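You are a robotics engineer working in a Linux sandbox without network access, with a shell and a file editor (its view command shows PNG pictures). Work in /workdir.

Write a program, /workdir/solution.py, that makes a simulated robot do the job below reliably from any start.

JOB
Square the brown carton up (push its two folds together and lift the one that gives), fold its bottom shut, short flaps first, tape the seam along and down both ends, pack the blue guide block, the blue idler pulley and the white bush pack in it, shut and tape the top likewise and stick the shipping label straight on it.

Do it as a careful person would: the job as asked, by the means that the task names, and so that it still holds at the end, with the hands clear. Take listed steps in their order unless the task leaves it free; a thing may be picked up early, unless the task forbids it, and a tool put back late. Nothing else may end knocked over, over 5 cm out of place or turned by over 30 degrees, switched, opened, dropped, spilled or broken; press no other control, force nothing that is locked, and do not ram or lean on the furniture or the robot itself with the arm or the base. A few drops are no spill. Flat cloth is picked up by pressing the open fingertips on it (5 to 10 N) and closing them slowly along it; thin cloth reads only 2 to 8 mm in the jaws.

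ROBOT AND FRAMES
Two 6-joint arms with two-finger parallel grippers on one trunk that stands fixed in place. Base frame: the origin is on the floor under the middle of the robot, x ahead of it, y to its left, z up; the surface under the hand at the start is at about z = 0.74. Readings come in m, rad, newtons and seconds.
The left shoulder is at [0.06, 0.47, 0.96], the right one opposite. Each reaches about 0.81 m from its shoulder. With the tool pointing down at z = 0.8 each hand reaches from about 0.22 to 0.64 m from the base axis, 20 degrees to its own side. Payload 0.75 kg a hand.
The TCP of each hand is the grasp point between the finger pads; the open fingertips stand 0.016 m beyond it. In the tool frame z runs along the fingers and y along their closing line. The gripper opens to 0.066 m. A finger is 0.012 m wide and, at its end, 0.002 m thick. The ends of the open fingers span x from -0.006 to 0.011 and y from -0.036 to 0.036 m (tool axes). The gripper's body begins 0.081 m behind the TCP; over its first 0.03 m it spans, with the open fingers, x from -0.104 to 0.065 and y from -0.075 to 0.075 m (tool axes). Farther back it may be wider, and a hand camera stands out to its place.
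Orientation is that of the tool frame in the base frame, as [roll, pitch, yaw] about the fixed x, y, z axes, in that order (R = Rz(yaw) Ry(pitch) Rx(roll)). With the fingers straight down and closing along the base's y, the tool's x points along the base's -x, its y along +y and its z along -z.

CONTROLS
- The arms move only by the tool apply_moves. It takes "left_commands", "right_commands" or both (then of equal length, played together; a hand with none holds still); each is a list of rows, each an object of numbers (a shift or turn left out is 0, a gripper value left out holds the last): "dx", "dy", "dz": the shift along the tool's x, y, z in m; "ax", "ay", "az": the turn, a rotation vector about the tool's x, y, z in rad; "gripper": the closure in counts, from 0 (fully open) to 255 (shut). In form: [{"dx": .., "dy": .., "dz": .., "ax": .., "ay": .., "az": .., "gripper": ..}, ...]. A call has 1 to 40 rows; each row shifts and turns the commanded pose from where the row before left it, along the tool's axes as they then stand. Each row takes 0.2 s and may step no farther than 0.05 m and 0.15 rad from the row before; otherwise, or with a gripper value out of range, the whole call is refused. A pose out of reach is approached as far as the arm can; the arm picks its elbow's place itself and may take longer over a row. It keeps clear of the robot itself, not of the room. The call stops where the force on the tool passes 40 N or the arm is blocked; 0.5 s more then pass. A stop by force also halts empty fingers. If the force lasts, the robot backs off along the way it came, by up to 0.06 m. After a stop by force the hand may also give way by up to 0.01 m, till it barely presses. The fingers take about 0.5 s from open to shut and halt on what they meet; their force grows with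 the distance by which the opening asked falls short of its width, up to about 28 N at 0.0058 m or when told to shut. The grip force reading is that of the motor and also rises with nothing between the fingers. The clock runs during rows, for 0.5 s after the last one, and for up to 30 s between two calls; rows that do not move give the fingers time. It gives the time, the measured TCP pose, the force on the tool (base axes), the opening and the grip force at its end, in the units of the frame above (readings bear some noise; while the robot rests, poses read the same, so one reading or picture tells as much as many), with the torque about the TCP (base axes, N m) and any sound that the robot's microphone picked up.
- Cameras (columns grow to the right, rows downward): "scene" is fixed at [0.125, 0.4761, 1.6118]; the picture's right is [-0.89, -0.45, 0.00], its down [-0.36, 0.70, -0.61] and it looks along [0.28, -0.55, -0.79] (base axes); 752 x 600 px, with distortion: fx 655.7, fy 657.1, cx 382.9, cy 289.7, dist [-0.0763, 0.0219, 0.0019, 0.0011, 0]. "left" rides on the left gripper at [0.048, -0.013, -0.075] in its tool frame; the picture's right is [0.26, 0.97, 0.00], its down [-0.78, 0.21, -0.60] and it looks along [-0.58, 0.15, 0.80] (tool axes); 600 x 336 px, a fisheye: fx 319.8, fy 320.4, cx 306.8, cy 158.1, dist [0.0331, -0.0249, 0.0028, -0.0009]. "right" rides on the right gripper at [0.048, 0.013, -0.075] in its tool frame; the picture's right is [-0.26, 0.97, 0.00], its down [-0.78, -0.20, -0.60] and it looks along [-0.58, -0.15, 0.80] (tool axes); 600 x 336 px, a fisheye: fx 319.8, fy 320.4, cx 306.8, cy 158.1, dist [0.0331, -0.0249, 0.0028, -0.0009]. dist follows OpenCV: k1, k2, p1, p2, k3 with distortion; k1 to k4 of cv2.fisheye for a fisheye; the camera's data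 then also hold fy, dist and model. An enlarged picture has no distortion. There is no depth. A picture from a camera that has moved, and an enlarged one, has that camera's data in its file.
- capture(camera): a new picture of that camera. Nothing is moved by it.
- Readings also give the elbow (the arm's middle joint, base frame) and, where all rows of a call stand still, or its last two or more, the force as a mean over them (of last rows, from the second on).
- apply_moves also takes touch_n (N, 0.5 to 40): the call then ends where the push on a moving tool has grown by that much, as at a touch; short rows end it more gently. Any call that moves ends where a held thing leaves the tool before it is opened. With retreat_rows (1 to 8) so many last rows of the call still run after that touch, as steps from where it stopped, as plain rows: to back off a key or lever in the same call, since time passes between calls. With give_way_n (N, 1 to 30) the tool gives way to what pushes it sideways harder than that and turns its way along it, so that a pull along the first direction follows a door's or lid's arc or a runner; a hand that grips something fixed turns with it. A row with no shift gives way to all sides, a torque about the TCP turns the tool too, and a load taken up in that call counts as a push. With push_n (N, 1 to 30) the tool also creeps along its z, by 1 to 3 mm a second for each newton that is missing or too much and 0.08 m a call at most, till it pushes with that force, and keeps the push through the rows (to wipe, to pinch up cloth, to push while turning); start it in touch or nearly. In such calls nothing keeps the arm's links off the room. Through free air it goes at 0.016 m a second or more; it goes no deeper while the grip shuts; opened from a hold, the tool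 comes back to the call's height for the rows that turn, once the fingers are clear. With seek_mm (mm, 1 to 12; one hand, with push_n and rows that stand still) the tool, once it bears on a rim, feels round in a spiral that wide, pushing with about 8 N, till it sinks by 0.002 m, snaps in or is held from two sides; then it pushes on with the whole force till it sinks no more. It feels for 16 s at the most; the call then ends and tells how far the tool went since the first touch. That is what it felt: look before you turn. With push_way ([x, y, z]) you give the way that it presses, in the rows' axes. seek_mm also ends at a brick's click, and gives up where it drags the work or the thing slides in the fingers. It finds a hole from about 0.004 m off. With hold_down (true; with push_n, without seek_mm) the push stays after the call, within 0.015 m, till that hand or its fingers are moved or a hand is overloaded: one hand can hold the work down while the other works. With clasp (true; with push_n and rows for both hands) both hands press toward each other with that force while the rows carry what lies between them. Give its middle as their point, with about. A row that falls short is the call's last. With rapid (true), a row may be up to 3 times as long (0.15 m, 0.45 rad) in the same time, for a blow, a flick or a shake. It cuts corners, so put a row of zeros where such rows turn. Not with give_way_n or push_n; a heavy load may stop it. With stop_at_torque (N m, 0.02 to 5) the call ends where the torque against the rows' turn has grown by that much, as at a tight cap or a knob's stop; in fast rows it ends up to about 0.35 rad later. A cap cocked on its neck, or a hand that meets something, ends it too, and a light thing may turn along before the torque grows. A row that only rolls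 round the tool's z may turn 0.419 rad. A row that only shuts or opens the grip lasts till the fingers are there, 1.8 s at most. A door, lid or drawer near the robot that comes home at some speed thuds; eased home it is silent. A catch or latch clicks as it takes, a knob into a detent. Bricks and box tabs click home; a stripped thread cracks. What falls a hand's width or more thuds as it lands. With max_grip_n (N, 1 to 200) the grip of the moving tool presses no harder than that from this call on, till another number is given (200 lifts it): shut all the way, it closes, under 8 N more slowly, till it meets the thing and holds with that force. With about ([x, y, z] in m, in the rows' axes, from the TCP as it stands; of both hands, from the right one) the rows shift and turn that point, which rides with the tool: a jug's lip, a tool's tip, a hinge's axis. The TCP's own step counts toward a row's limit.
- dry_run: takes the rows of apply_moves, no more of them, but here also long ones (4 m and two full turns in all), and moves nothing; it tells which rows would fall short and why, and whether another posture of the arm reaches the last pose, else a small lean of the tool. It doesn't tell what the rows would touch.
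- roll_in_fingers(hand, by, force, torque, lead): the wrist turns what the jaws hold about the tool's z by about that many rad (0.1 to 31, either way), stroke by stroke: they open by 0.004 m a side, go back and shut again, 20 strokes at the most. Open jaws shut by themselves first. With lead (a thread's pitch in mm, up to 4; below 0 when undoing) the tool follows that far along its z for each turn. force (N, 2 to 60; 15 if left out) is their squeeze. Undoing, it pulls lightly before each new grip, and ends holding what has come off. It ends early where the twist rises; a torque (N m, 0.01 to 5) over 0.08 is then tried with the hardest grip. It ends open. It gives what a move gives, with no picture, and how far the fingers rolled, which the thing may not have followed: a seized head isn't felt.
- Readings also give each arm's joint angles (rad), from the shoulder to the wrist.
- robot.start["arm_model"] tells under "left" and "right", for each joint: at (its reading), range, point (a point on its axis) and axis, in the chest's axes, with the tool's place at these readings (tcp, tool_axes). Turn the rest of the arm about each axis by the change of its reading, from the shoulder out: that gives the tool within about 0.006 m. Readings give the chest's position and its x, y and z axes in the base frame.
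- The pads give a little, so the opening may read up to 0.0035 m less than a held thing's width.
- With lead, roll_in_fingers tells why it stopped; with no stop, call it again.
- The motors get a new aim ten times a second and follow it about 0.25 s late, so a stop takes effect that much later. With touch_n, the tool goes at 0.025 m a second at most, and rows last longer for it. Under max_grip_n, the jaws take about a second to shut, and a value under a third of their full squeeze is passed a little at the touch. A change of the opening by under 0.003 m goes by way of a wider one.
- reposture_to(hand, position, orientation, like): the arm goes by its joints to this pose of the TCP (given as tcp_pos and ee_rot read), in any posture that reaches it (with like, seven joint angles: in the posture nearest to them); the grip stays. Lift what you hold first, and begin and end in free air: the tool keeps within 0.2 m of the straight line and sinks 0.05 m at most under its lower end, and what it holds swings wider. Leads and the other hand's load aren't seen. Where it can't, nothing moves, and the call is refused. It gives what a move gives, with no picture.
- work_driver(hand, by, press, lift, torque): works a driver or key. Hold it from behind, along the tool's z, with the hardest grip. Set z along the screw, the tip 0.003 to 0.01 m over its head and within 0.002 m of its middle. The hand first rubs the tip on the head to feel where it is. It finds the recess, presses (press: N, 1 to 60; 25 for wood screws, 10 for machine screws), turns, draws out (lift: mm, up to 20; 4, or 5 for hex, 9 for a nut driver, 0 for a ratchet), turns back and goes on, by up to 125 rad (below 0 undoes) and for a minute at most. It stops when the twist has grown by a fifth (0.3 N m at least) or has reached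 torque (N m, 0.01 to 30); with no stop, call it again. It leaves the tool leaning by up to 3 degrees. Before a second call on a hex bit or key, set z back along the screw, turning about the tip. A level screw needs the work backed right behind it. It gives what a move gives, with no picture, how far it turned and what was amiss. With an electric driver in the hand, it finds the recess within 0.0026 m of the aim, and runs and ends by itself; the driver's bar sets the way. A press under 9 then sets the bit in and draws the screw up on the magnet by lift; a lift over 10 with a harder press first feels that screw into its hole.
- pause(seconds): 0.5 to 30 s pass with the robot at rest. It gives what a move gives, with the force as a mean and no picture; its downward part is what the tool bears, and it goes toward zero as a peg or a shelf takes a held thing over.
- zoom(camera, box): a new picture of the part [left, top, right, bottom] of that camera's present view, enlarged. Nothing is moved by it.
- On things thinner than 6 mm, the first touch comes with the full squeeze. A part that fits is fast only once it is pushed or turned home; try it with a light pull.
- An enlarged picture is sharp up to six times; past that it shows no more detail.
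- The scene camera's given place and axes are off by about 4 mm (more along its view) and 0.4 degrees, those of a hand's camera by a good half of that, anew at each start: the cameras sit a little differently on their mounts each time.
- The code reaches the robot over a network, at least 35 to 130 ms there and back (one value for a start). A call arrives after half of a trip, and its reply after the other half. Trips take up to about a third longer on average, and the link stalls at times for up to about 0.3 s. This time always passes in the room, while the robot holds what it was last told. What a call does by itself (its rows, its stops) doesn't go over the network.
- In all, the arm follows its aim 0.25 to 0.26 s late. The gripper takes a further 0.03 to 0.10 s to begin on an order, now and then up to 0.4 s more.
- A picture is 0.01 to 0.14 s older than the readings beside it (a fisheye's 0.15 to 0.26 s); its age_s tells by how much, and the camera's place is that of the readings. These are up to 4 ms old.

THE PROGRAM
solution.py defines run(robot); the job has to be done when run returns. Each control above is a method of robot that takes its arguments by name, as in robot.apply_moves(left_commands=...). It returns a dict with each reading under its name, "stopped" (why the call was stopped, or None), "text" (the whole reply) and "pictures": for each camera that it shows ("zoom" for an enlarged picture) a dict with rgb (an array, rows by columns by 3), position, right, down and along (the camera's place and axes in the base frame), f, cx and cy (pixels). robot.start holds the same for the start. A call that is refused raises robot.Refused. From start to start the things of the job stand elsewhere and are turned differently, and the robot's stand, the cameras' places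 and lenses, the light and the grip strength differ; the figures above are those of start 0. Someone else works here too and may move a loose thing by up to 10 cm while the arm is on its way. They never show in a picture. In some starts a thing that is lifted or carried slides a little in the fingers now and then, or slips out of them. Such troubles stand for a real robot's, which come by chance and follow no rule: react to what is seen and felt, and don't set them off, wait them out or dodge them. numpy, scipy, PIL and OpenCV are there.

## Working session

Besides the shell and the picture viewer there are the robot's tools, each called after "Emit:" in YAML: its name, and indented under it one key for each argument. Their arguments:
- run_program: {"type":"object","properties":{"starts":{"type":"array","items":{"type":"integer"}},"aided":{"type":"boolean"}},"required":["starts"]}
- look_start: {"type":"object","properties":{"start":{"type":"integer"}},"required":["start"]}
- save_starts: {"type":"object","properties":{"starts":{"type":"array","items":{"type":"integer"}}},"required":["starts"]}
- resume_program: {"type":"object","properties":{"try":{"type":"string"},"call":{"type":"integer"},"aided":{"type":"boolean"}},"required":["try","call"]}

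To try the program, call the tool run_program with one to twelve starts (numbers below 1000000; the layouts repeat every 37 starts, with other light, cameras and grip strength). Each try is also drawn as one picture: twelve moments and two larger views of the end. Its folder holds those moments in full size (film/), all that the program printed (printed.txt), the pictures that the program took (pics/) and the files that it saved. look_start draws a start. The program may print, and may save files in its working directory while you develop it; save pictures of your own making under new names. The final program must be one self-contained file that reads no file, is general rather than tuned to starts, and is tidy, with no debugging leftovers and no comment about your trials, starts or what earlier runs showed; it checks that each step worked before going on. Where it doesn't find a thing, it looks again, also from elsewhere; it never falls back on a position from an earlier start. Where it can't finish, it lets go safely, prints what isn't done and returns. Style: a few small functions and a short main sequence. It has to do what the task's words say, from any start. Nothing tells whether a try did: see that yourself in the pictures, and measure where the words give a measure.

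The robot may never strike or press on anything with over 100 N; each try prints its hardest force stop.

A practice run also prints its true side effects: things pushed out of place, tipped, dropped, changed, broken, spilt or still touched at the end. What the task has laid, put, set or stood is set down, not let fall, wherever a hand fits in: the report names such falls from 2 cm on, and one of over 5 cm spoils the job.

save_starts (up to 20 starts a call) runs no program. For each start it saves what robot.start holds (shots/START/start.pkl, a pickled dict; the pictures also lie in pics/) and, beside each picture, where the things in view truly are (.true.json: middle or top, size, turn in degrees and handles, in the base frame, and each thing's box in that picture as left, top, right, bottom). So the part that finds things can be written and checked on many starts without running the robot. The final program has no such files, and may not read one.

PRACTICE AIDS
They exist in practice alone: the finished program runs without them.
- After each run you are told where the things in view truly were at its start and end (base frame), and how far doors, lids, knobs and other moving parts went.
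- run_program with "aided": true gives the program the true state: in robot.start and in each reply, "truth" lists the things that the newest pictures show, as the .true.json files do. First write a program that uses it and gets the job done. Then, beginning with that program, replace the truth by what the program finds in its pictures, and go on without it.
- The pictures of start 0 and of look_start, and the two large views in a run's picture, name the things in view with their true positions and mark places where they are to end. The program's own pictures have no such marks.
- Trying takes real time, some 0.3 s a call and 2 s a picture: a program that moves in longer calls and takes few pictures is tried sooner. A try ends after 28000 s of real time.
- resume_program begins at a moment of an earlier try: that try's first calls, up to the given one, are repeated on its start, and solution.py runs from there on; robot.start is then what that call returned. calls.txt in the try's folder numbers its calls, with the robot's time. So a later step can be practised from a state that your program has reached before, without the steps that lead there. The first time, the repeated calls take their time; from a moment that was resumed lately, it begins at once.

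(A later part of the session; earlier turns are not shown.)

Emit:
run_program:
  starts: [214,215,216,217,218,219,220,221,222,223,224,225]

```text
start 214: the program ran to its end; ended at 1429 s after 586 calls; force stops 0; side effects: none; picture: runs/144_start214/film.png
truly, at the start (base frame, m): brown carton middle [0.402, -0.255, 0.742], turned -61.0 degrees; blue guide block middle [0.496, 0.026, 0.754], turned -53.0 degrees; brown carton inside top [0.363, -0.276, 0.828], turned -61.0 degrees; blue idler pulley middle [0.406, 0.129, 0.753], turned -1.0 degrees; white bush pack middle [0.51, 0.188, 0.755], turned -49.0 degrees; shipping label middle [0.656, -0.092, 0.815], turned -85.0 degrees; brown carton left wall middle [0.385, -0.224, 0.749], turned to 2.0 degrees (shut 90.0, open 0.0); brown carton front bottom flap middle [0.32, -0.3, 0.742], turned to 0.0 degrees (shut 90.0, open 0.0); brown carton left bottom flap middle [0.306, -0.267, 0.749], turned to 0.0 degrees (shut 90.0, open 0.0); brown carton back wall middle [0.484, -0.404, 0.752], turned to 178.0 degrees (shut 90.0, open 0.0); brown carton back bottom flap middle [0.401, -0.449, 0.752], turned to 0.0 degrees (shut 90.0, open 0.0); brown carton left top flap middle [0.464, -0.181, 0.749], turned to 0.0 degrees (shut 90.0, open 0.0); brown carton front top flap middle [0.485, -0.21, 0.742], turned to 0.0 degrees (shut 90.0, open 0.0); brown carton right bottom flap middle [0.422, -0.478, 0.745], turned to -0.0 degrees (shut 90.0, open 0.0); brown carton back top flap middle [0.566, -0.359, 0.752], turned to 0.0 degrees (shut 90.0, open 0.0); red tape gun middle [0.532, -0.61, 0.769], turned 26.0 degrees
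truly, at the end (base frame, m): brown carton middle [0.431, -0.138, 0.792], turned -56.0 degrees; shipping label middle [0.392, -0.171, 0.845], turned 35.0 degrees; brown carton right top flap middle [0.403, -0.253, 0.839], turned to 90.2 degrees (shut 90.0, open 0.0); brown carton back top flap middle [0.324, -0.213, 0.843], turned to 90.1 degrees (shut 90.0, open 0.0); brown carton right wall middle [0.427, -0.289, 0.792], turned to 88.9 degrees (shut 90.0, open 0.0); brown carton back wall middle [0.288, -0.237, 0.792], turned to 91.1 degrees (shut 90.0, open 0.0); brown carton front top flap middle [0.395, -0.162, 0.843], turned to 90.3 degrees (shut 90.0, open 0.0); red tape gun middle [0.535, -0.609, 0.769], turned 26.0 degrees; brown carton back bottom flap middle [0.324, -0.213, 0.742], turned to 90.0 degrees (shut 90.0, open 0.0); brown carton left top flap middle [0.316, -0.122, 0.837], turned to 92.3 degrees (shut 90.0, open 0.0)
truly, parts that move: brown carton left wall turns from 90 (shut) to 0 (open) degrees: 2 at the start, 2 to 135 on the way, 88.9 at the end; brown carton front bottom flap turns from 90 (shut) to 0 (open) degrees: 0 at the start, 0 to 90.3 on the way, 90 at the end; brown carton left bottom flap turns from 90 (shut) to 0 (open) degrees: 0 at the start, 0 to 150.4 on the way, 89.7 at the end; brown carton back wall turns from 90 (shut) to 0 (open) degrees: 178 at the start, 45 to 178 on the way, 91.1 at the end; brown carton back bottom flap turns from 90 (shut) to 0 (open) degrees: 0 at the start, 0 to 90.5 on the way, 90 at the end; brown carton left top flap turns from 90 (shut) to 0 (open) degrees: 0 at the start, 0 to 151.4 on the way, 92.3 at the end; brown carton front top flap turns from 90 (shut) to 0 (open) degrees: 0 at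 the start, -0.1 to 90.4 on the way, 90.3 at the end; brown carton right bottom flap turns from 90 (shut) to 0 (open) degrees: -0 at the start, -0 to 157.9 on the way, 89.7 at the end

start 215: the program ran to its end; ended at 1345 s after 542 calls; force stops 0; side effects: none; picture: runs/144_start215/film.png
truly, at the start (base frame, m): brown carton middle [0.423, -0.138, 0.742], turned -106.0 degrees; blue guide block middle [0.348, 0.309, 0.754], turned 80.0 degrees; brown carton inside top [0.38, -0.126, 0.828], turned -106.0 degrees; blue idler pulley middle [0.406, 0.065, 0.753], turned 160.0 degrees; white bush pack middle [0.43, 0.149, 0.755], turned 168.0 degrees; shipping label middle [0.584, 0.081, 0.815], turned -99.0 degrees; brown carton left bottom flap middle [0.347, -0.079, 0.749], turned to 0.0 degrees (shut 90.0, open 0.0); brown carton front bottom flap middle [0.333, -0.112, 0.742], turned to 0.0 degrees (shut 90.0, open 0.0); brown carton left wall middle [0.433, -0.105, 0.749], turned to 2.0 degrees (shut 90.0, open 0.0); brown carton back bottom flap middle [0.285, -0.275, 0.752], turned to 0.0 degrees (shut 90.0, open 0.0); brown carton back wall middle [0.375, -0.302, 0.752], turned to 178.0 degrees (shut 90.0, open 0.0); brown carton right bottom flap middle [0.279, -0.31, 0.745], turned to -0.0 degrees (shut 90.0, open 0.0); brown carton left top flap middle [0.519, -0.13, 0.749], turned to 0.0 degrees (shut 90.0, open 0.0); brown carton front top flap middle [0.513, -0.165, 0.742], turned to 0.0 degrees (shut 90.0, open 0.0); brown carton right wall middle [0.365, -0.335, 0.745], turned to 2.0 degrees (shut 90.0, open 0.0); brown carton back top flap middle [0.465, -0.328, 0.752], turned to 0.0 degrees (shut 90.0, open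 0.0)
truly, at the end (base frame, m): brown carton middle [0.466, -0.105, 0.792], turned -51.0 degrees; shipping label middle [0.43, -0.135, 0.845], turned -141.0 degrees; brown carton right top flap middle [0.447, -0.222, 0.839], turned to 90.0 degrees (shut 90.0, open 0.0); brown carton back top flap middle [0.365, -0.188, 0.843], turned to 90.0 degrees (shut 90.0, open 0.0); red tape gun middle [0.538, -0.516, 0.769], turned 26.0 degrees; brown carton back wall middle [0.332, -0.215, 0.792], turned to 90.8 degrees (shut 90.0, open 0.0); brown carton right wall middle [0.475, -0.255, 0.792], turned to 89.2 degrees (shut 90.0, open 0.0); brown carton front top flap middle [0.432, -0.132, 0.843], turned to 90.3 degrees (shut 90.0, open 0.0); brown carton left top flap middle [0.35, -0.098, 0.839], turned to 90.0 degrees (shut 90.0, open 0.0)
truly, parts that move: brown carton left bottom flap turns from 90 (shut) to 0 (open) degrees: 0 at the start, 0 to 151.2 on the way, 89.7 at the end; brown carton front bottom flap turns from 90 (shut) to 0 (open) degrees: 0 at the start, 0 to 90.4 on the way, 90 at the end; brown carton left wall turns from 90 (shut) to 0 (open) degrees: 2 at the start, 2 to 135 on the way, 89.2 at the end; brown carton back bottom flap turns from 90 (shut) to 0 (open) degrees: 0 at the start, 0 to 90.5 on the way, 90 at the end; brown carton back wall turns from 90 (shut) to 0 (open) degrees: 178 at the start, 45 to 178 on the way, 90.8 at the end; brown carton right bottom flap turns from 90 (shut) to 0 (open) degrees: -0 at the start, -0 to 158.7 on the way, 89.7 at the end; brown carton left top flap turns from 90 (shut) to 0 (open) degrees: 0 at the start, 0 to 137.1 on the way, 90 at the end; brown carton front top flap turns from 90 (shut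) to 0 (open) degrees: 0 at the start, -0.4 to 90.3 on the way, 90.3 at the end

start 216: the program ran to its end; ended at 1398 s after 569 calls; force stops 0; side effects: none; picture: runs/144_start216/film.png
truly, at the start (base frame, m): brown carton middle [0.42, -0.165, 0.742], turned -90.0 degrees; blue guide block middle [0.417, 0.183, 0.754], turned -180.0 degrees; brown carton inside top [0.375, -0.165, 0.828], turned -90.0 degrees; blue idler pulley middle [0.447, -0.001, 0.753], turned 103.0 degrees; white bush pack middle [0.337, 0.174, 0.755], turned 126.0 degrees; shipping label middle [0.535, 0.07, 0.815], turned -90.0 degrees; brown carton back wall middle [0.42, -0.335, 0.752], turned to 178.0 degrees (shut 90.0, open 0.0); brown carton back top flap middle [0.514, -0.335, 0.752], turned to 0.0 degrees (shut 90.0, open 0.0); brown carton back bottom flap middle [0.326, -0.335, 0.752], turned to 0.0 degrees (shut 90.0, open 0.0); brown carton front top flap middle [0.514, -0.165, 0.742], turned to 0.0 degrees (shut 90.0, open 0.0); brown carton left wall middle [0.42, -0.13, 0.749], turned to 2.0 degrees (shut 90.0, open 0.0); brown carton left top flap middle [0.51, -0.13, 0.749], turned to 0.0 degrees (shut 90.0, open 0.0); brown carton front bottom flap middle [0.326, -0.165, 0.742], turned to 0.0 degrees (shut 90.0, open 0.0); brown carton left bottom flap middle [0.33, -0.13, 0.749], turned to 0.0 degrees (shut 90.0, open 0.0); label feeder middle [0.561, 0.07, 0.777], turned -90.0 degrees; red tape gun middle [0.434, -0.586, 0.769], turned 10.0 degrees
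truly, at the end (base frame, m): brown carton middle [0.464, -0.107, 0.792], turned -53.0 degrees; shipping label middle [0.427, -0.133, 0.845], turned -141.0 degrees; red tape gun middle [0.433, -0.587, 0.769], turned 9.0 degrees; brown carton right top flap middle [0.442, -0.226, 0.835], turned to 95.4 degrees (shut 90.0, open 0.0); brown carton back top flap middle [0.363, -0.191, 0.843], turned to 90.1 degrees (shut 90.0, open 0.0); brown carton right wall middle [0.469, -0.26, 0.792], turned to 87.8 degrees (shut 90.0, open 0.0); brown carton back wall middle [0.329, -0.217, 0.792], turned to 92.2 degrees (shut 90.0, open 0.0); brown carton front top flap middle [0.429, -0.133, 0.843], turned to 90.3 degrees (shut 90.0, open 0.0); brown carton left top flap middle [0.35, -0.098, 0.838], turned to 91.2 degrees (shut 90.0, open 0.0)
truly, parts that move: brown carton back wall turns from 90 (shut) to 0 (open) degrees: 178 at the start, 45 to 178 on the way, 92.2 at the end; brown carton back top flap turns from 90 (shut) to 0 (open) degrees: 0 at the start, -0.7 to 90.4 on the way, 90.1 at the end; brown carton back bottom flap turns from 90 (shut) to 0 (open) degrees: 0 at the start, 0 to 90.4 on the way, 90 at the end; brown carton front top flap turns from 90 (shut) to 0 (open) degrees: 0 at the start, -0.4 to 90.3 on the way, 90.3 at the end; brown carton left wall turns from 90 (shut) to 0 (open) degrees: 2 at the start, 2 to 135 on the way, 87.8 at the end; brown carton left top flap turns from 90 (shut) to 0 (open) degrees: 0 at the start, 0 to 149.6 on the way, 91.2 at the end; brown carton front bottom flap turns from 90 (shut) to 0 (open) degrees: 0 at the start, 0 to 90.3 on the way, 90 at the end; brown carton left bottom flap turns from 90 (shut) to 0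 (open) degrees: 0 at the start, 0 to 149.6 on the way, 89.7 at the end

start 217: the program ran to its end; ended at 1688 s after 681 calls; force stops 0; side effects: none; picture: runs/144_start217/film.png
truly, at the start (base frame, m): blue guide block middle [0.37, 0.022, 0.754], turned -171.0 degrees; brown carton inside top [0.475, -0.165, 0.828], turned -90.0 degrees; blue idler pulley middle [0.392, 0.155, 0.753], turned -173.0 degrees; white bush pack middle [0.544, 0.018, 0.755], turned 31.0 degrees; shipping label middle [0.635, 0.07, 0.815], turned -90.0 degrees; brown carton front bottom flap middle [0.426, -0.165, 0.742], turned to 0.0 degrees (shut 90.0, open 0.0); brown carton left bottom flap middle [0.43, -0.13, 0.749], turned to 0.0 degrees (shut 90.0, open 0.0); brown carton back bottom flap middle [0.426, -0.335, 0.752], turned to 0.0 degrees (shut 90.0, open 0.0); brown carton left wall middle [0.52, -0.13, 0.749], turned to 2.0 degrees (shut 90.0, open 0.0); brown carton right bottom flap middle [0.43, -0.37, 0.745], turned to -0.0 degrees (shut 90.0, open 0.0); brown carton back wall middle [0.52, -0.335, 0.752], turned to 178.0 degrees (shut 90.0, open 0.0); brown carton right wall middle [0.52, -0.37, 0.745], turned to 2.0 degrees (shut 90.0, open 0.0); brown carton left top flap middle [0.61, -0.13, 0.749], turned to 0.0 degrees (shut 90.0, open 0.0); brown carton front top flap middle [0.614, -0.165, 0.742], turned to 0.0 degrees (shut 90.0, open 0.0); brown carton back top flap middle [0.614, -0.335, 0.752], turned to 0.0 degrees (shut 90.0, open 0.0); label feeder middle [0.661, 0.07, 0.777], turned -90.0 degrees
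truly, at the end (base frame, m): brown carton middle [0.454, -0.101, 0.792], turned -50.0 degrees; shipping label middle [0.416, -0.128, 0.846], turned -141.0 degrees; brown carton right top flap middle [0.438, -0.219, 0.839], turned to 90.0 degrees (shut 90.0, open 0.0); brown carton back top flap middle [0.356, -0.187, 0.843], turned to 90.1 degrees (shut 90.0, open 0.0); brown carton back wall middle [0.323, -0.215, 0.792], turned to 91.2 degrees (shut 90.0, open 0.0); brown carton right wall middle [0.466, -0.251, 0.792], turned to 88.8 degrees (shut 90.0, open 0.0); red tape gun middle [0.537, -0.585, 0.769], turned 9.0 degrees; brown carton front top flap middle [0.421, -0.128, 0.843], turned to 90.3 degrees (shut 90.0, open 0.0); brown carton left top flap middle [0.338, -0.097, 0.838], turned to 91.7 degrees (shut 90.0, open 0.0)
truly, parts that move: brown carton front bottom flap turns from 90 (shut) to 0 (open) degrees: 0 at the start, -0.2 to 90.4 on the way, 90 at the end; brown carton left bottom flap turns from 90 (shut) to 0 (open) degrees: 0 at the start, 0 to 149.4 on the way, 89.7 at the end; brown carton back bottom flap turns from 90 (shut) to 0 (open) degrees: 0 at the start, 0 to 90.5 on the way, 90 at the end; brown carton left wall turns from 90 (shut) to 0 (open) degrees: 2 at the start, 2 to 135 on the way, 88.8 at the end; brown carton right bottom flap turns from 90 (shut) to 0 (open) degrees: -0 at the start, -0 to 156 on the way, 89.7 at the end; brown carton back wall turns from 90 (shut) to 0 (open) degrees: 178 at the start, 45 to 178 on the way, 91.2 at the end; brown carton right wall turns from 90 (shut) to 0 (open) degrees: 2 at the start, 2 to 135 on the way, 88.8 at the end; brown carton left top flap turns from 90 (shut) to 0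 (open) degrees: 0 at the start, 0 to 150.5 on the way, 91.7 at the end

start 218: the program ran to its end; ended at 1333 s after 547 calls; force stops 0; side effects: none; picture: runs/144_start218/film.png
truly, at the start (base frame, m): brown carton middle [0.496, -0.207, 0.742], turned -66.0 degrees; blue guide block middle [0.444, 0.055, 0.754], turned -121.0 degrees; brown carton inside top [0.456, -0.225, 0.828], turned -66.0 degrees; blue idler pulley middle [0.322, 0.146, 0.753], turned 158.0 degrees; white bush pack middle [0.461, 0.2, 0.755], turned 119.0 degrees; shipping label middle [0.591, 0.133, 0.815], turned -130.0 degrees; brown carton left bottom flap middle [0.4, -0.212, 0.749], turned to 0.0 degrees (shut 90.0, open 0.0); brown carton front bottom flap middle [0.411, -0.246, 0.742], turned to 0.0 degrees (shut 90.0, open 0.0); brown carton left wall middle [0.482, -0.175, 0.749], turned to 2.0 degrees (shut 90.0, open 0.0); brown carton back bottom flap middle [0.48, -0.401, 0.752], turned to 0.0 degrees (shut 90.0, open 0.0); brown carton back wall middle [0.566, -0.362, 0.752], turned to 178.0 degrees (shut 90.0, open 0.0); brown carton left top flap middle [0.564, -0.138, 0.749], turned to 0.0 degrees (shut 90.0, open 0.0); brown carton front top flap middle [0.582, -0.169, 0.742], turned to 0.0 degrees (shut 90.0, open 0.0); label feeder middle [0.611, 0.117, 0.777], turned -130.0 degrees; brown carton back top flap middle [0.652, -0.324, 0.752], turned to 0.0 degrees (shut 90.0, open 0.0); red tape gun middle [0.502, -0.59, 0.769], turned 20.0 degrees
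truly, at the end (base frame, m): brown carton middle [0.441, -0.104, 0.792], turned -53.0 degrees; shipping label middle [0.406, -0.135, 0.845], turned -144.0 degrees; brown carton right top flap middle [0.419, -0.22, 0.837], turned to 93.0 degrees (shut 90.0, open 0.0); brown carton back top flap middle [0.338, -0.183, 0.843], turned to 90.1 degrees (shut 90.0, open 0.0); brown carton right wall middle [0.446, -0.254, 0.792], turned to 89.3 degrees (shut 90.0, open 0.0); brown carton back wall middle [0.304, -0.209, 0.792], turned to 90.7 degrees (shut 90.0, open 0.0); red tape gun middle [0.503, -0.589, 0.769], turned 19.0 degrees; brown carton front top flap middle [0.407, -0.129, 0.843], turned to 90.3 degrees (shut 90.0, open 0.0); brown carton left top flap middle [0.325, -0.093, 0.839], turned to 90.0 degrees (shut 90.0, open 0.0)
truly, parts that move: brown carton left bottom flap turns from 90 (shut) to 0 (open) degrees: 0 at the start, 0 to 150.4 on the way, 89.8 at the end; brown carton front bottom flap turns from 90 (shut) to 0 (open) degrees: 0 at the start, 0 to 90.4 on the way, 90 at the end; brown carton left wall turns from 90 (shut) to 0 (open) degrees: 2 at the start, 2 to 135 on the way, 89.3 at the end; brown carton back bottom flap turns from 90 (shut) to 0 (open) degrees: 0 at the start, 0 to 90.5 on the way, 90 at the end; brown carton back wall turns from 90 (shut) to 0 (open) degrees: 178 at the start, 45 to 178 on the way, 90.7 at the end; brown carton left top flap turns from 90 (shut) to 0 (open) degrees: 0 at the start, 0 to 135.3 on the way, 90 at the end; brown carton front top flap turns from 90 (shut) to 0 (open) degrees: 0 at the start, -0.3 to 90.4 on the way, 90.3 at the end; brown carton back top flap turns from 90 (shut) to 0 (open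) degrees: 0 at the start, -1.4 to 90.3 on the way, 90.1 at the end

start 219: the program ran to its end; ended at 618 s after 314 calls; force stops 0; side effects: none; picture: runs/144_start219/film.png
truly, at the start (base frame, m): brown carton middle [0.47, -0.165, 0.742], turned -90.0 degrees; blue guide block middle [0.323, 0.011, 0.754], turned -167.0 degrees; brown carton inside top [0.425, -0.165, 0.828], turned -90.0 degrees; blue idler pulley middle [0.343, 0.168, 0.753], turned 130.0 degrees; white bush pack middle [0.469, 0.218, 0.755], turned -168.0 degrees; shipping label middle [0.585, 0.07, 0.815], turned -90.0 degrees; brown carton front bottom flap middle [0.376, -0.165, 0.742], turned to 0.0 degrees (shut 90.0, open 0.0); brown carton left bottom flap middle [0.38, -0.13, 0.749], turned to 0.0 degrees (shut 90.0, open 0.0); brown carton back bottom flap middle [0.376, -0.335, 0.752], turned to 0.0 degrees (shut 90.0, open 0.0); brown carton left wall middle [0.47, -0.13, 0.749], turned to 2.0 degrees (shut 90.0, open 0.0); brown carton back wall middle [0.47, -0.335, 0.752], turned to 178.0 degrees (shut 90.0, open 0.0); brown carton right bottom flap middle [0.38, -0.37, 0.745], turned to -0.0 degrees (shut 90.0, open 0.0); brown carton right wall middle [0.47, -0.37, 0.745], turned to 2.0 degrees (shut 90.0, open 0.0); brown carton left top flap middle [0.56, -0.13, 0.749], turned to 0.0 degrees (shut 90.0, open 0.0); brown carton front top flap middle [0.564, -0.165, 0.742], turned to 0.0 degrees (shut 90.0, open 0.0); brown carton back top flap middle [0.564, -0.335, 0.752], turned to 0.0 degrees (shut 90.0, open 0.0)
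truly, at the end (base frame, m): brown carton middle [0.381, -0.142, 0.742], turned -92.0 degrees; blue guide block middle [0.558, 0.322, 0.754], turned -90.0 degrees; brown carton inside top [0.336, -0.14, 0.828], turned -92.0 degrees; blue idler pulley middle [0.34, 0.241, 0.753], turned -153.0 degrees; white bush pack middle [0.469, 0.218, 0.755], turned -168.0 degrees; shipping label middle [0.585, 0.07, 0.815], turned -90.0 degrees; brown carton right wall middle [0.374, -0.347, 0.745], turned to 2.0 degrees (shut 90.0, open 0.0); brown carton right bottom flap middle [0.284, -0.343, 0.745], turned to -0.0 degrees (shut 90.0, open 0.0); brown carton back wall middle [0.375, -0.311, 0.752], turned to 178.0 degrees (shut 90.0, open 0.0); brown carton back bottom flap middle [0.281, -0.308, 0.752], turned to 0.0 degrees (shut 90.0, open 0.0); brown carton right top flap middle [0.463, -0.35, 0.745], turned to -0.0 degrees (shut 90.0, open 0.0); brown carton back top flap middle [0.469, -0.315, 0.752], turned to 0.0 degrees (shut 90.0, open 0.0); red tape gun middle [0.486, -0.618, 0.769], turned 0.0 degrees
truly, parts that move: brown carton front bottom flap turns from 90 (shut) to 0 (open) degrees: 0 at the start, 0 to 0.1 on the way, 0.1 at the end; brown carton left bottom flap turns from 90 (shut) to 0 (open) degrees: 0 at the start, 0 to 0 on the way, 0 at the end; brown carton back bottom flap turns from 90 (shut) to 0 (open) degrees: 0 at the start, 0 to 0 on the way, 0 at the end; brown carton left wall turns from 90 (shut) to 0 (open) degrees: 2 at the start, 2 to 2 on the way, 2 at the end; brown carton back wall turns from 90 (shut) to 0 (open) degrees: 178 at the start, 178 to 178 on the way, 178 at the end; brown carton right bottom flap turns from 90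 (shut) to 0 (open) degrees: -0 at the start, -0 to -0 on the way, -0 at the end; brown carton right wall turns from 90 (shut) to 0 (open) degrees: 2 at the start, 2 to 2 on the way, 2 at the end; brown carton left top flap turns from 90 (shut) to 0 (open) degrees: 0 at the start, 0 to 0 on the way, 0 at the end
Could not square the carton up: the flat carton cannot be lined up.
Could not square the carton up: the flat carton cannot be lined up.
Could not square the carton up: the flat carton cannot be lined up.
Not done: square the carton up, stand it on end, fold the short bottom flaps, fold the long bottom flaps, tape the bottom, turn the carton over, pack the guide block, pack the idler pulley, pack the bush pack, fold the short top flaps, fold the long top flaps, tape the top, stick the label on, put the tape gun back.

start 220: the program ran to its end; ended at 1338 s after 554 calls; force stops 0; side effects: none; picture: runs/144_start220/film.png
truly, at the start (base frame, m): brown carton middle [0.471, -0.071, 0.742], turned -84.0 degrees; blue guide block middle [0.477, 0.097, 0.754], turned 92.0 degrees; brown carton inside top [0.427, -0.076, 0.829], turned -84.0 degrees; blue idler pulley middle [0.345, 0.13, 0.753], turned -32.0 degrees; white bush pack middle [0.459, 0.184, 0.755], turned 50.0 degrees; shipping label middle [0.576, 0.24, 0.815], turned -79.0 degrees; brown carton front bottom flap middle [0.378, -0.081, 0.742], turned to 0.0 degrees (shut 90.0, open 0.0); brown carton left bottom flap middle [0.378, -0.046, 0.749], turned to 0.0 degrees (shut 90.0, open 0.0); brown carton back bottom flap middle [0.397, -0.25, 0.752], turned to 0.0 degrees (shut 90.0, open 0.0); brown carton left wall middle [0.467, -0.036, 0.749], turned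 to 2.0 degrees (shut 90.0, open 0.0); brown carton back wall middle [0.49, -0.24, 0.752], turned to 178.0 degrees (shut 90.0, open 0.0); brown carton left top flap middle [0.557, -0.026, 0.749], turned to 0.0 degrees (shut 90.0, open 0.0); brown carton front top flap middle [0.564, -0.061, 0.742], turned to 0.0 degrees (shut 90.0, open 0.0); brown carton back top flap middle [0.583, -0.229, 0.752], turned to 0.0 degrees (shut 90.0, open 0.0)
truly, at the end (base frame, m): brown carton middle [0.455, -0.108, 0.792], turned -53.0 degrees; shipping label middle [0.425, -0.141, 0.845], turned -145.0 degrees; red tape gun middle [0.477, -0.432, 0.769], turned 19.0 degrees; brown carton right top flap middle [0.434, -0.227, 0.836], turned to 94.0 degrees (shut 90.0, open 0.0); brown carton back top flap middle [0.355, -0.192, 0.843], turned to 90.1 degrees (shut 90.0, open 0.0); brown carton back wall middle [0.32, -0.218, 0.792], turned to 92.1 degrees (shut 90.0, open 0.0); brown carton right wall middle [0.462, -0.26, 0.792], turned to 87.9 degrees (shut 90.0, open 0.0); brown carton front top flap middle [0.42, -0.134, 0.843], turned to 90.3 degrees (shut 90.0, open 0.0); brown carton left top flap middle [0.341, -0.1, 0.838], turned to 91.7 degrees (shut 90.0, open 0.0)
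truly, parts that move: brown carton front bottom flap turns from 90 (shut) to 0 (open) degrees: 0 at the start, 0 to 90.3 on the way, 90 at the end; brown carton left bottom flap turns from 90 (shut) to 0 (open) degrees: 0 at the start, 0 to 150 on the way, 89.7 at the end; brown carton back bottom flap turns from 90 (shut) to 0 (open) degrees: 0 at the start, 0 to 90.4 on the way, 90 at the end; brown carton left wall turns from 90 (shut) to 0 (open) degrees: 2 at the start, 2 to 135 on the way, 87.9 at the end; brown carton back wall turns from 90 (shut) to 0 (open) degrees: 178 at the start, 45 to 178 on the way, 92.1 at the end; brown carton left top flap turns from 90 (shut) to 0 (open) degrees: 0 at the start, 0 to 150.4 on the way, 91.7 at the end; brown carton front top flap turns from 90 (shut) to 0 (open) degrees: 0 at the start, -0.3 to 90.4 on the way, 90.3 at the end; brown carton back top flap turns from 90 (shut) to 0 (open) degrees: 0 at the start, -1.1 to 90.4 on the way, 90.1 at the end

start 221: the program ran to its end; ended at 1248 s after 522 calls; force stops 0; side effects: none; picture: runs/144_start221/film.png
truly, at the start (base frame, m): brown carton middle [0.385, -0.167, 0.742], turned -79.0 degrees; blue guide block middle [0.477, 0.075, 0.754], turned 43.0 degrees; brown carton inside top [0.342, -0.176, 0.828], turned -79.0 degrees; blue idler pulley middle [0.326, 0.017, 0.753], turned -51.0 degrees; white bush pack middle [0.464, 0.192, 0.755], turned 165.0 degrees; shipping label middle [0.631, 0.084, 0.815], turned -114.0 degrees; brown carton back wall middle [0.418, -0.334, 0.752], turned to 178.0 degrees (shut 90.0, open 0.0); brown carton left wall middle [0.379, -0.133, 0.749], turned to 2.0 degrees (shut 90.0,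 open 0.0); brown carton back bottom flap middle [0.325, -0.352, 0.752], turned to 0.0 degrees (shut 90.0, open 0.0); brown carton left top flap middle [0.467, -0.116, 0.749], turned to 0.0 degrees (shut 90.0, open 0.0); brown carton left bottom flap middle [0.29, -0.15, 0.749], turned to 0.0 degrees (shut 90.0, open 0.0); brown carton back top flap middle [0.51, -0.316, 0.752], turned to 0.0 degrees (shut 90.0, open 0.0); brown carton front bottom flap middle [0.293, -0.185, 0.742], turned to 0.0 degrees (shut 90.0, open 0.0); brown carton front top flap middle [0.478, -0.15, 0.742], turned to 0.0 degrees (shut 90.0, open 0.0); label feeder middle [0.655, 0.074, 0.777], turned -114.0 degrees
truly, at the end (base frame, m): brown carton middle [0.461, -0.111, 0.792], turned -53.0 degrees; shipping label middle [0.431, -0.14, 0.845], turned -143.0 degrees; brown carton right top flap middle [0.44, -0.23, 0.836], turned to 94.3 degrees (shut 90.0, open 0.0); brown carton back top flap middle [0.361, -0.195, 0.843], turned to 90.1 degrees (shut 90.0, open 0.0); brown carton back wall middle [0.326, -0.221, 0.792], turned to 92.2 degrees (shut 90.0, open 0.0); brown carton right wall middle [0.467, -0.263, 0.792], turned to 87.8 degrees (shut 90.0, open 0.0); brown carton front top flap middle [0.426, -0.137, 0.843], turned to 90.3 degrees (shut 90.0, open 0.0); red tape gun middle [0.593, -0.586, 0.769], turned 16.0 degrees; brown carton left top flap middle [0.347, -0.102, 0.838], turned to 91.6 degrees (shut 90.0, open 0.0)
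truly, parts that move: brown carton back wall turns from 90 (shut) to 0 (open) degrees: 178 at the start, 45 to 178 on the way, 92.2 at the end; brown carton left wall turns from 90 (shut) to 0 (open) degrees: 2 at the start, 2 to 135 on the way, 87.8 at the end; brown carton back bottom flap turns from 90 (shut) to 0 (open) degrees: 0 at the start, 0 to 90.4 on the way, 90 at the end; brown carton left top flap turns from 90 (shut) to 0 (open) degrees: 0 at the start, 0 to 150.3 on the way, 91.6 at the end; brown carton left bottom flap turns from 90 (shut) to 0 (open) degrees: 0 at the start, 0 to 150.6 on the way, 89.7 at the end; brown carton back top flap turns from 90 (shut) to 0 (open) degrees: 0 at the start, -0.9 to 90.4 on the way, 90.1 at the end; brown carton front bottom flap turns from 90 (shut) to 0 (open) degrees: 0 at the start, 0 to 90.3 on the way, 90 at the end; brown carton front top flap turns from 90 (shut) to 0 (open) degrees: 0 at the start, 0 to 90.4 on the way, 90.3 at the end

start 222: the program ran to its end; ended at 1302 s after 514 calls; force stops 0; side effects: none; picture: runs/144_start222/film.png
truly, at the start (base frame, m): brown carton middle [0.42, -0.065, 0.742], turned -90.0 degrees; blue guide block middle [0.428, 0.128, 0.754], turned 54.0 degrees; brown carton inside top [0.375, -0.065, 0.828], turned -90.0 degrees; blue idler pulley middle [0.288, 0.258, 0.753], turned -99.0 degrees; white bush pack middle [0.464, 0.295, 0.755], turned 99.0 degrees; shipping label middle [0.535, 0.17, 0.815], turned -90.0 degrees; brown carton front bottom flap middle [0.326, -0.065, 0.742], turned to 0.0 degrees (shut 90.0, open 0.0); brown carton left bottom flap middle [0.33, -0.03, 0.749], turned to 0.0 degrees (shut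 90.0, open 0.0); brown carton back bottom flap middle [0.326, -0.235, 0.752], turned to 0.0 degrees (shut 90.0, open 0.0); brown carton left wall middle [0.42, -0.03, 0.749], turned to 2.0 degrees (shut 90.0, open 0.0); brown carton back wall middle [0.42, -0.235, 0.752], turned to 178.0 degrees (shut 90.0, open 0.0); label feeder middle [0.561, 0.17, 0.777], turned -90.0 degrees; brown carton right bottom flap middle [0.33, -0.27, 0.745], turned to -0.0 degrees (shut 90.0, open 0.0); brown carton right wall middle [0.42, -0.27, 0.745], turned to 2.0 degrees (shut 90.0, open 0.0); brown carton front top flap middle [0.514, -0.065, 0.742], turned to 0.0 degrees (shut 90.0, open 0.0); brown carton left top flap middle [0.51, -0.03, 0.749], turned to 0.0 degrees (shut 90.0, open 0.0)
truly, at the end (base frame, m): brown carton middle [0.462, -0.098, 0.792], turned -51.0 degrees; shipping label middle [0.426, -0.127, 0.845], turned -141.0 degrees; red tape gun middle [0.435, -0.486, 0.769], turned 10.0 degrees; brown carton right top flap middle [0.446, -0.215, 0.839], turned to 90.0 degrees (shut 90.0, open 0.0); brown carton back top flap middle [0.364, -0.183, 0.843], turned to 90.1 degrees (shut 90.0, open 0.0); brown carton back wall middle [0.33, -0.21, 0.792], turned to 91.2 degrees (shut 90.0, open 0.0); brown carton right wall middle [0.474, -0.248, 0.792], turned to 88.8 degrees (shut 90.0, open 0.0); brown carton front top flap middle [0.429, -0.125, 0.843], turned to 90.3 degrees (shut 90.0, open 0.0); brown carton left top flap middle [0.347, -0.093, 0.838], turned to 92.1 degrees (shut 90.0, open 0.0)
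truly, parts that move: brown carton front bottom flap turns from 90 (shut) to 0 (open) degrees: 0 at the start, 0 to 90.3 on the way, 90 at the end; brown carton left bottom flap turns from 90 (shut) to 0 (open) degrees: 0 at the start, 0 to 150.4 on the way, 89.7 at the end; brown carton back bottom flap turns from 90 (shut) to 0 (open) degrees: 0 at the start, 0 to 90.5 on the way, 90 at the end; brown carton left wall turns from 90 (shut) to 0 (open) degrees: 2 at the start, 2 to 135 on the way, 88.8 at the end; brown carton back wall turns from 90 (shut) to 0 (open) degrees: 178 at the start, 45 to 178 on the way, 91.2 at the end; brown carton right bottom flap turns from 90 (shut) to 0 (open) degrees: -0 at the start, -0 to 156.9 on the way, 89.7 at the end; brown carton right wall turns from 90 (shut) to 0 (open) degrees: 2 at the start, 2 to 135 on the way, 88.8 at the end; brown carton front top flap turns from 90 (shut) to 0 (open) degrees: 0 at the start, -0.1 to 90.4 on the way, 90.3 at the end

start 223: the program ran to its end; ended at 1277 s after 504 calls; force stops 0; side effects: none; picture: runs/144_start223/film.png
truly, at the start (base frame, m): brown carton middle [0.45, -0.155, 0.742], turned -90.0 degrees; blue guide block middle [0.378, 0.03, 0.754], turned -68.0 degrees; brown carton inside top [0.406, -0.155, 0.828], turned -90.0 degrees; blue idler pulley middle [0.316, 0.17, 0.753], turned -32.0 degrees; white bush pack middle [0.354, 0.281, 0.755], turned -55.0 degrees; shipping label middle [0.543, 0.147, 0.815], turned -96.0 degrees; brown carton front bottom flap middle [0.356, -0.156, 0.742], turned to 0.0 degrees (shut 90.0, open 0.0); brown carton left bottom flap middle [0.36, -0.12, 0.749], turned to 0.0 degrees (shut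 90.0, open 0.0); brown carton left wall middle [0.45, -0.12, 0.749], turned to 2.0 degrees (shut 90.0, open 0.0); brown carton back bottom flap middle [0.357, -0.325, 0.752], turned to 0.0 degrees (shut 90.0, open 0.0); brown carton back wall middle [0.451, -0.325, 0.752], turned to 178.0 degrees (shut 90.0, open 0.0); brown carton left top flap middle [0.54, -0.119, 0.749], turned to 0.0 degrees (shut 90.0, open 0.0); brown carton front top flap middle [0.544, -0.155, 0.742], turned to 0.0 degrees (shut 90.0, open 0.0); brown carton back top flap middle [0.545, -0.324, 0.752], turned to 0.0 degrees (shut 90.0, open 0.0); red tape gun middle [0.495, -0.507, 0.769], turned 3.0 degrees; label feeder middle [0.569, 0.145, 0.777], turned -96.0 degrees
truly, at the end (base frame, m): brown carton middle [0.467, -0.108, 0.792], turned -52.0 degrees; shipping label middle [0.435, -0.135, 0.845], turned -142.0 degrees; brown carton right top flap middle [0.447, -0.225, 0.839], turned to 90.0 degrees (shut 90.0, open 0.0); red tape gun middle [0.497, -0.505, 0.769], turned 1.0 degrees; brown carton back top flap middle [0.366, -0.191, 0.843], turned to 90.0 degrees (shut 90.0, open 0.0); brown carton back wall middle [0.332, -0.217, 0.792], turned to 91.2 degrees (shut 90.0, open 0.0); brown carton right wall middle [0.474, -0.259, 0.792], turned to 88.8 degrees (shut 90.0, open 0.0); brown carton front top flap middle [0.433, -0.134, 0.843], turned to 90.3 degrees (shut 90.0, open 0.0); brown carton left top flap middle [0.352, -0.1, 0.838], turned to 91.4 degrees (shut 90.0, open 0.0)
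truly, parts that move: brown carton front bottom flap turns from 90 (shut) to 0 (open) degrees: 0 at the start, 0 to 90.3 on the way, 90 at the end; brown carton left bottom flap turns from 90 (shut) to 0 (open) degrees: 0 at the start, 0 to 150.3 on the way, 89.7 at the end; brown carton left wall turns from 90 (shut) to 0 (open) degrees: 2 at the start, 2 to 135 on the way, 88.8 at the end; brown carton back bottom flap turns from 90 (shut) to 0 (open) degrees: 0 at the start, 0 to 90.5 on the way, 90 at the end; brown carton back wall turns from 90 (shut) to 0 (open) degrees: 178 at the start, 45 to 178 on the way, 91.2 at the end; brown carton left top flap turns from 90 (shut) to 0 (open) degrees: 0 at the start, 0 to 150 on the way, 91.4 at the end; brown carton front top flap turns from 90 (shut) to 0 (open) degrees: 0 at the start, -1.1 to 90.4 on the way, 90.3 at the end; brown carton back top flap turns from 90 (shut) to 0 (open) degrees: 0 at the start, -0.9 to 90.3 on the way, 90 at the end

start 224: the program ran to its end; ended at 1258 s after 526 calls; force stops 0; side effects: none; picture: runs/144_start224/film.png
truly, at the start (base frame, m): brown carton middle [0.467, -0.154, 0.742], turned -82.0 degrees; blue guide block middle [0.414, 0.124, 0.754], turned -44.0 degrees; brown carton inside top [0.423, -0.161, 0.828], turned -82.0 degrees; blue idler pulley middle [0.547, 0.26, 0.753], turned 0.0 degrees; white bush pack middle [0.551, 0.092, 0.755], turned 87.0 degrees; shipping label middle [0.646, 0.09, 0.815], turned -75.0 degrees; brown carton left bottom flap middle [0.373, -0.133, 0.749], turned to 0.0 degrees (shut 90.0, open 0.0); brown carton front bottom flap middle [0.374, -0.168, 0.742], turned to 0.0 degrees (shut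 90.0, open 0.0); brown carton left wall middle [0.462, -0.12, 0.749], turned to 2.0 degrees (shut 90.0, open 0.0); brown carton back bottom flap middle [0.399, -0.336, 0.752], turned to 0.0 degrees (shut 90.0, open 0.0); brown carton left top flap middle [0.551, -0.107, 0.749], turned to 0.0 degrees (shut 90.0, open 0.0); label feeder middle [0.671, 0.097, 0.777], turned -75.0 degrees; brown carton back wall middle [0.492, -0.322, 0.752], turned to 178.0 degrees (shut 90.0, open 0.0); brown carton front top flap middle [0.56, -0.141, 0.742], turned to 0.0 degrees (shut 90.0, open 0.0)
truly, at the end (base frame, m): brown carton middle [0.462, -0.103, 0.792], turned -52.0 degrees; shipping label middle [0.434, -0.139, 0.845], turned -143.0 degrees; brown carton right top flap middle [0.444, -0.222, 0.834], turned to 96.4 degrees (shut 90.0, open 0.0); brown carton back top flap middle [0.363, -0.189, 0.843], turned to 90.1 degrees (shut 90.0, open 0.0); brown carton back wall middle [0.33, -0.216, 0.792], turned to 92.0 degrees (shut 90.0, open 0.0); brown carton right wall middle [0.471, -0.255, 0.792], turned to 88.0 degrees (shut 90.0, open 0.0); brown carton front top flap middle [0.428, -0.13, 0.843], turned to 90.3 degrees (shut 90.0, open 0.0); brown carton left top flap middle [0.348, -0.097, 0.838], turned to 91.4 degrees (shut 90.0, open 0.0); red tape gun middle [0.632, -0.544, 0.769], turned 5.0 degrees
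truly, parts that move: brown carton left bottom flap turns from 90 (shut) to 0 (open) degrees: 0 at the start, 0 to 149.6 on the way, 89.8 at the end; brown carton front bottom flap turns from 90 (shut) to 0 (open) degrees: 0 at the start, 0 to 90.4 on the way, 90 at the end; brown carton left wall turns from 90 (shut) to 0 (open) degrees: 2 at the start, 2 to 135 on the way, 88 at the end; brown carton back bottom flap turns from 90 (shut) to 0 (open) degrees: 0 at the start, 0 to 90.6 on the way, 90 at the end; brown carton left top flap turns from 90 (shut) to 0 (open) degrees: 0 at the start, 0 to 149.9 on the way, 91.4 at the end; brown carton back wall turns from 90 (shut) to 0 (open) degrees: 178 at the start, 45 to 178 on the way, 92 at the end; brown carton front top flap turns from 90 (shut) to 0 (open) degrees: 0 at the start, -0.5 to 90.4 on the way, 90.3 at the end; brown carton back top flap turns from 90 (shut) to 0 (open) degrees: 0 at the start, -1 to 90.5 on the way, 90.1 at the end

start 225: the program ran to its end; ended at 1216 s after 487 calls; force stops 0; side effects: none; picture: runs/144_start225/film.png
truly, at the start (base frame, m): brown carton middle [0.49, -0.172, 0.742], turned -75.0 degrees; blue guide block middle [0.449, 0.083, 0.754], turned -141.0 degrees; brown carton inside top [0.447, -0.184, 0.828], turned -75.0 degrees; blue idler pulley middle [0.318, 0.234, 0.753], turned 58.0 degrees; white bush pack middle [0.319, 0.038, 0.755], turned -160.0 degrees; shipping label middle [0.576, 0.068, 0.815], turned -78.0 degrees; brown carton left bottom flap middle [0.394, -0.161, 0.749], turned to 0.0 degrees (shut 90.0, open 0.0); brown carton front bottom flap middle [0.399, -0.196, 0.742], turned to 0.0 degrees (shut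 90.0, open 0.0); brown carton left wall middle [0.481, -0.138, 0.749], turned to 2.0 degrees (shut 90.0, open 0.0); brown carton back bottom flap middle [0.442, -0.36, 0.752], turned to 0.0 degrees (shut 90.0, open 0.0); label feeder middle [0.601, 0.074, 0.777], turned -78.0 degrees; brown carton back wall middle [0.533, -0.336, 0.752], turned to 178.0 degrees (shut 90.0, open 0.0); brown carton left top flap middle [0.568, -0.115, 0.749], turned to 0.0 degrees (shut 90.0, open 0.0); brown carton front top flap middle [0.581, -0.148, 0.742], turned to 0.0 degrees (shut 90.0, open 0.0); brown carton back top flap middle [0.624, -0.312, 0.752], turned to 0.0 degrees (shut 90.0, open 0.0)
truly, at the end (base frame, m): brown carton middle [0.468, -0.116, 0.792], turned -51.0 degrees; shipping label middle [0.429, -0.147, 0.845], turned -142.0 degrees; brown carton right top flap middle [0.449, -0.231, 0.839], turned to 90.0 degrees (shut 90.0, open 0.0); brown carton back top flap middle [0.365, -0.196, 0.843], turned to 90.1 degrees (shut 90.0, open 0.0); brown carton right wall middle [0.475, -0.265, 0.792], turned to 90.6 degrees (shut 90.0, open 0.0); brown carton back wall middle [0.331, -0.223, 0.792], turned to 89.4 degrees (shut 90.0, open 0.0); red tape gun middle [0.497, -0.622, 0.769], turned -1.0 degrees; brown carton front top flap middle [0.434, -0.143, 0.843], turned to 90.3 degrees (shut 90.0, open 0.0); brown carton left top flap middle [0.35, -0.109, 0.838], turned to 91.8 degrees (shut 90.0, open 0.0)
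truly, parts that move: brown carton left bottom flap turns from 90 (shut) to 0 (open) degrees: 0 at the start, 0 to 150.8 on the way, 89.7 at the end; brown carton front bottom flap turns from 90 (shut) to 0 (open) degrees: 0 at the start, 0 to 90.5 on the way, 90 at the end; brown carton left wall turns from 90 (shut) to 0 (open) degrees: 2 at the start, 2 to 135 on the way, 90.6 at the end; brown carton back bottom flap turns from 90 (shut) to 0 (open) degrees: 0 at the start, 0 to 90.5 on the way, 90 at the end; brown carton back wall turns from 90 (shut) to 0 (open) degrees: 178 at the start, 45 to 178 on the way, 89.4 at the end; brown carton left top flap turns from 90 (shut) to 0 (open) degrees: 0 at the start, 0 to 150.7 on the way, 91.8 at the end; brown carton front top flap turns from 90 (shut) to 0 (open) degrees: 0 at the start, -0.5 to 90.4 on the way, 90.3 at the end; brown carton back top flap turns from 90 (shut) to 0 (open) degrees: 0 at the start, -2 to 90.4 on the way, 90.1 at the end
```

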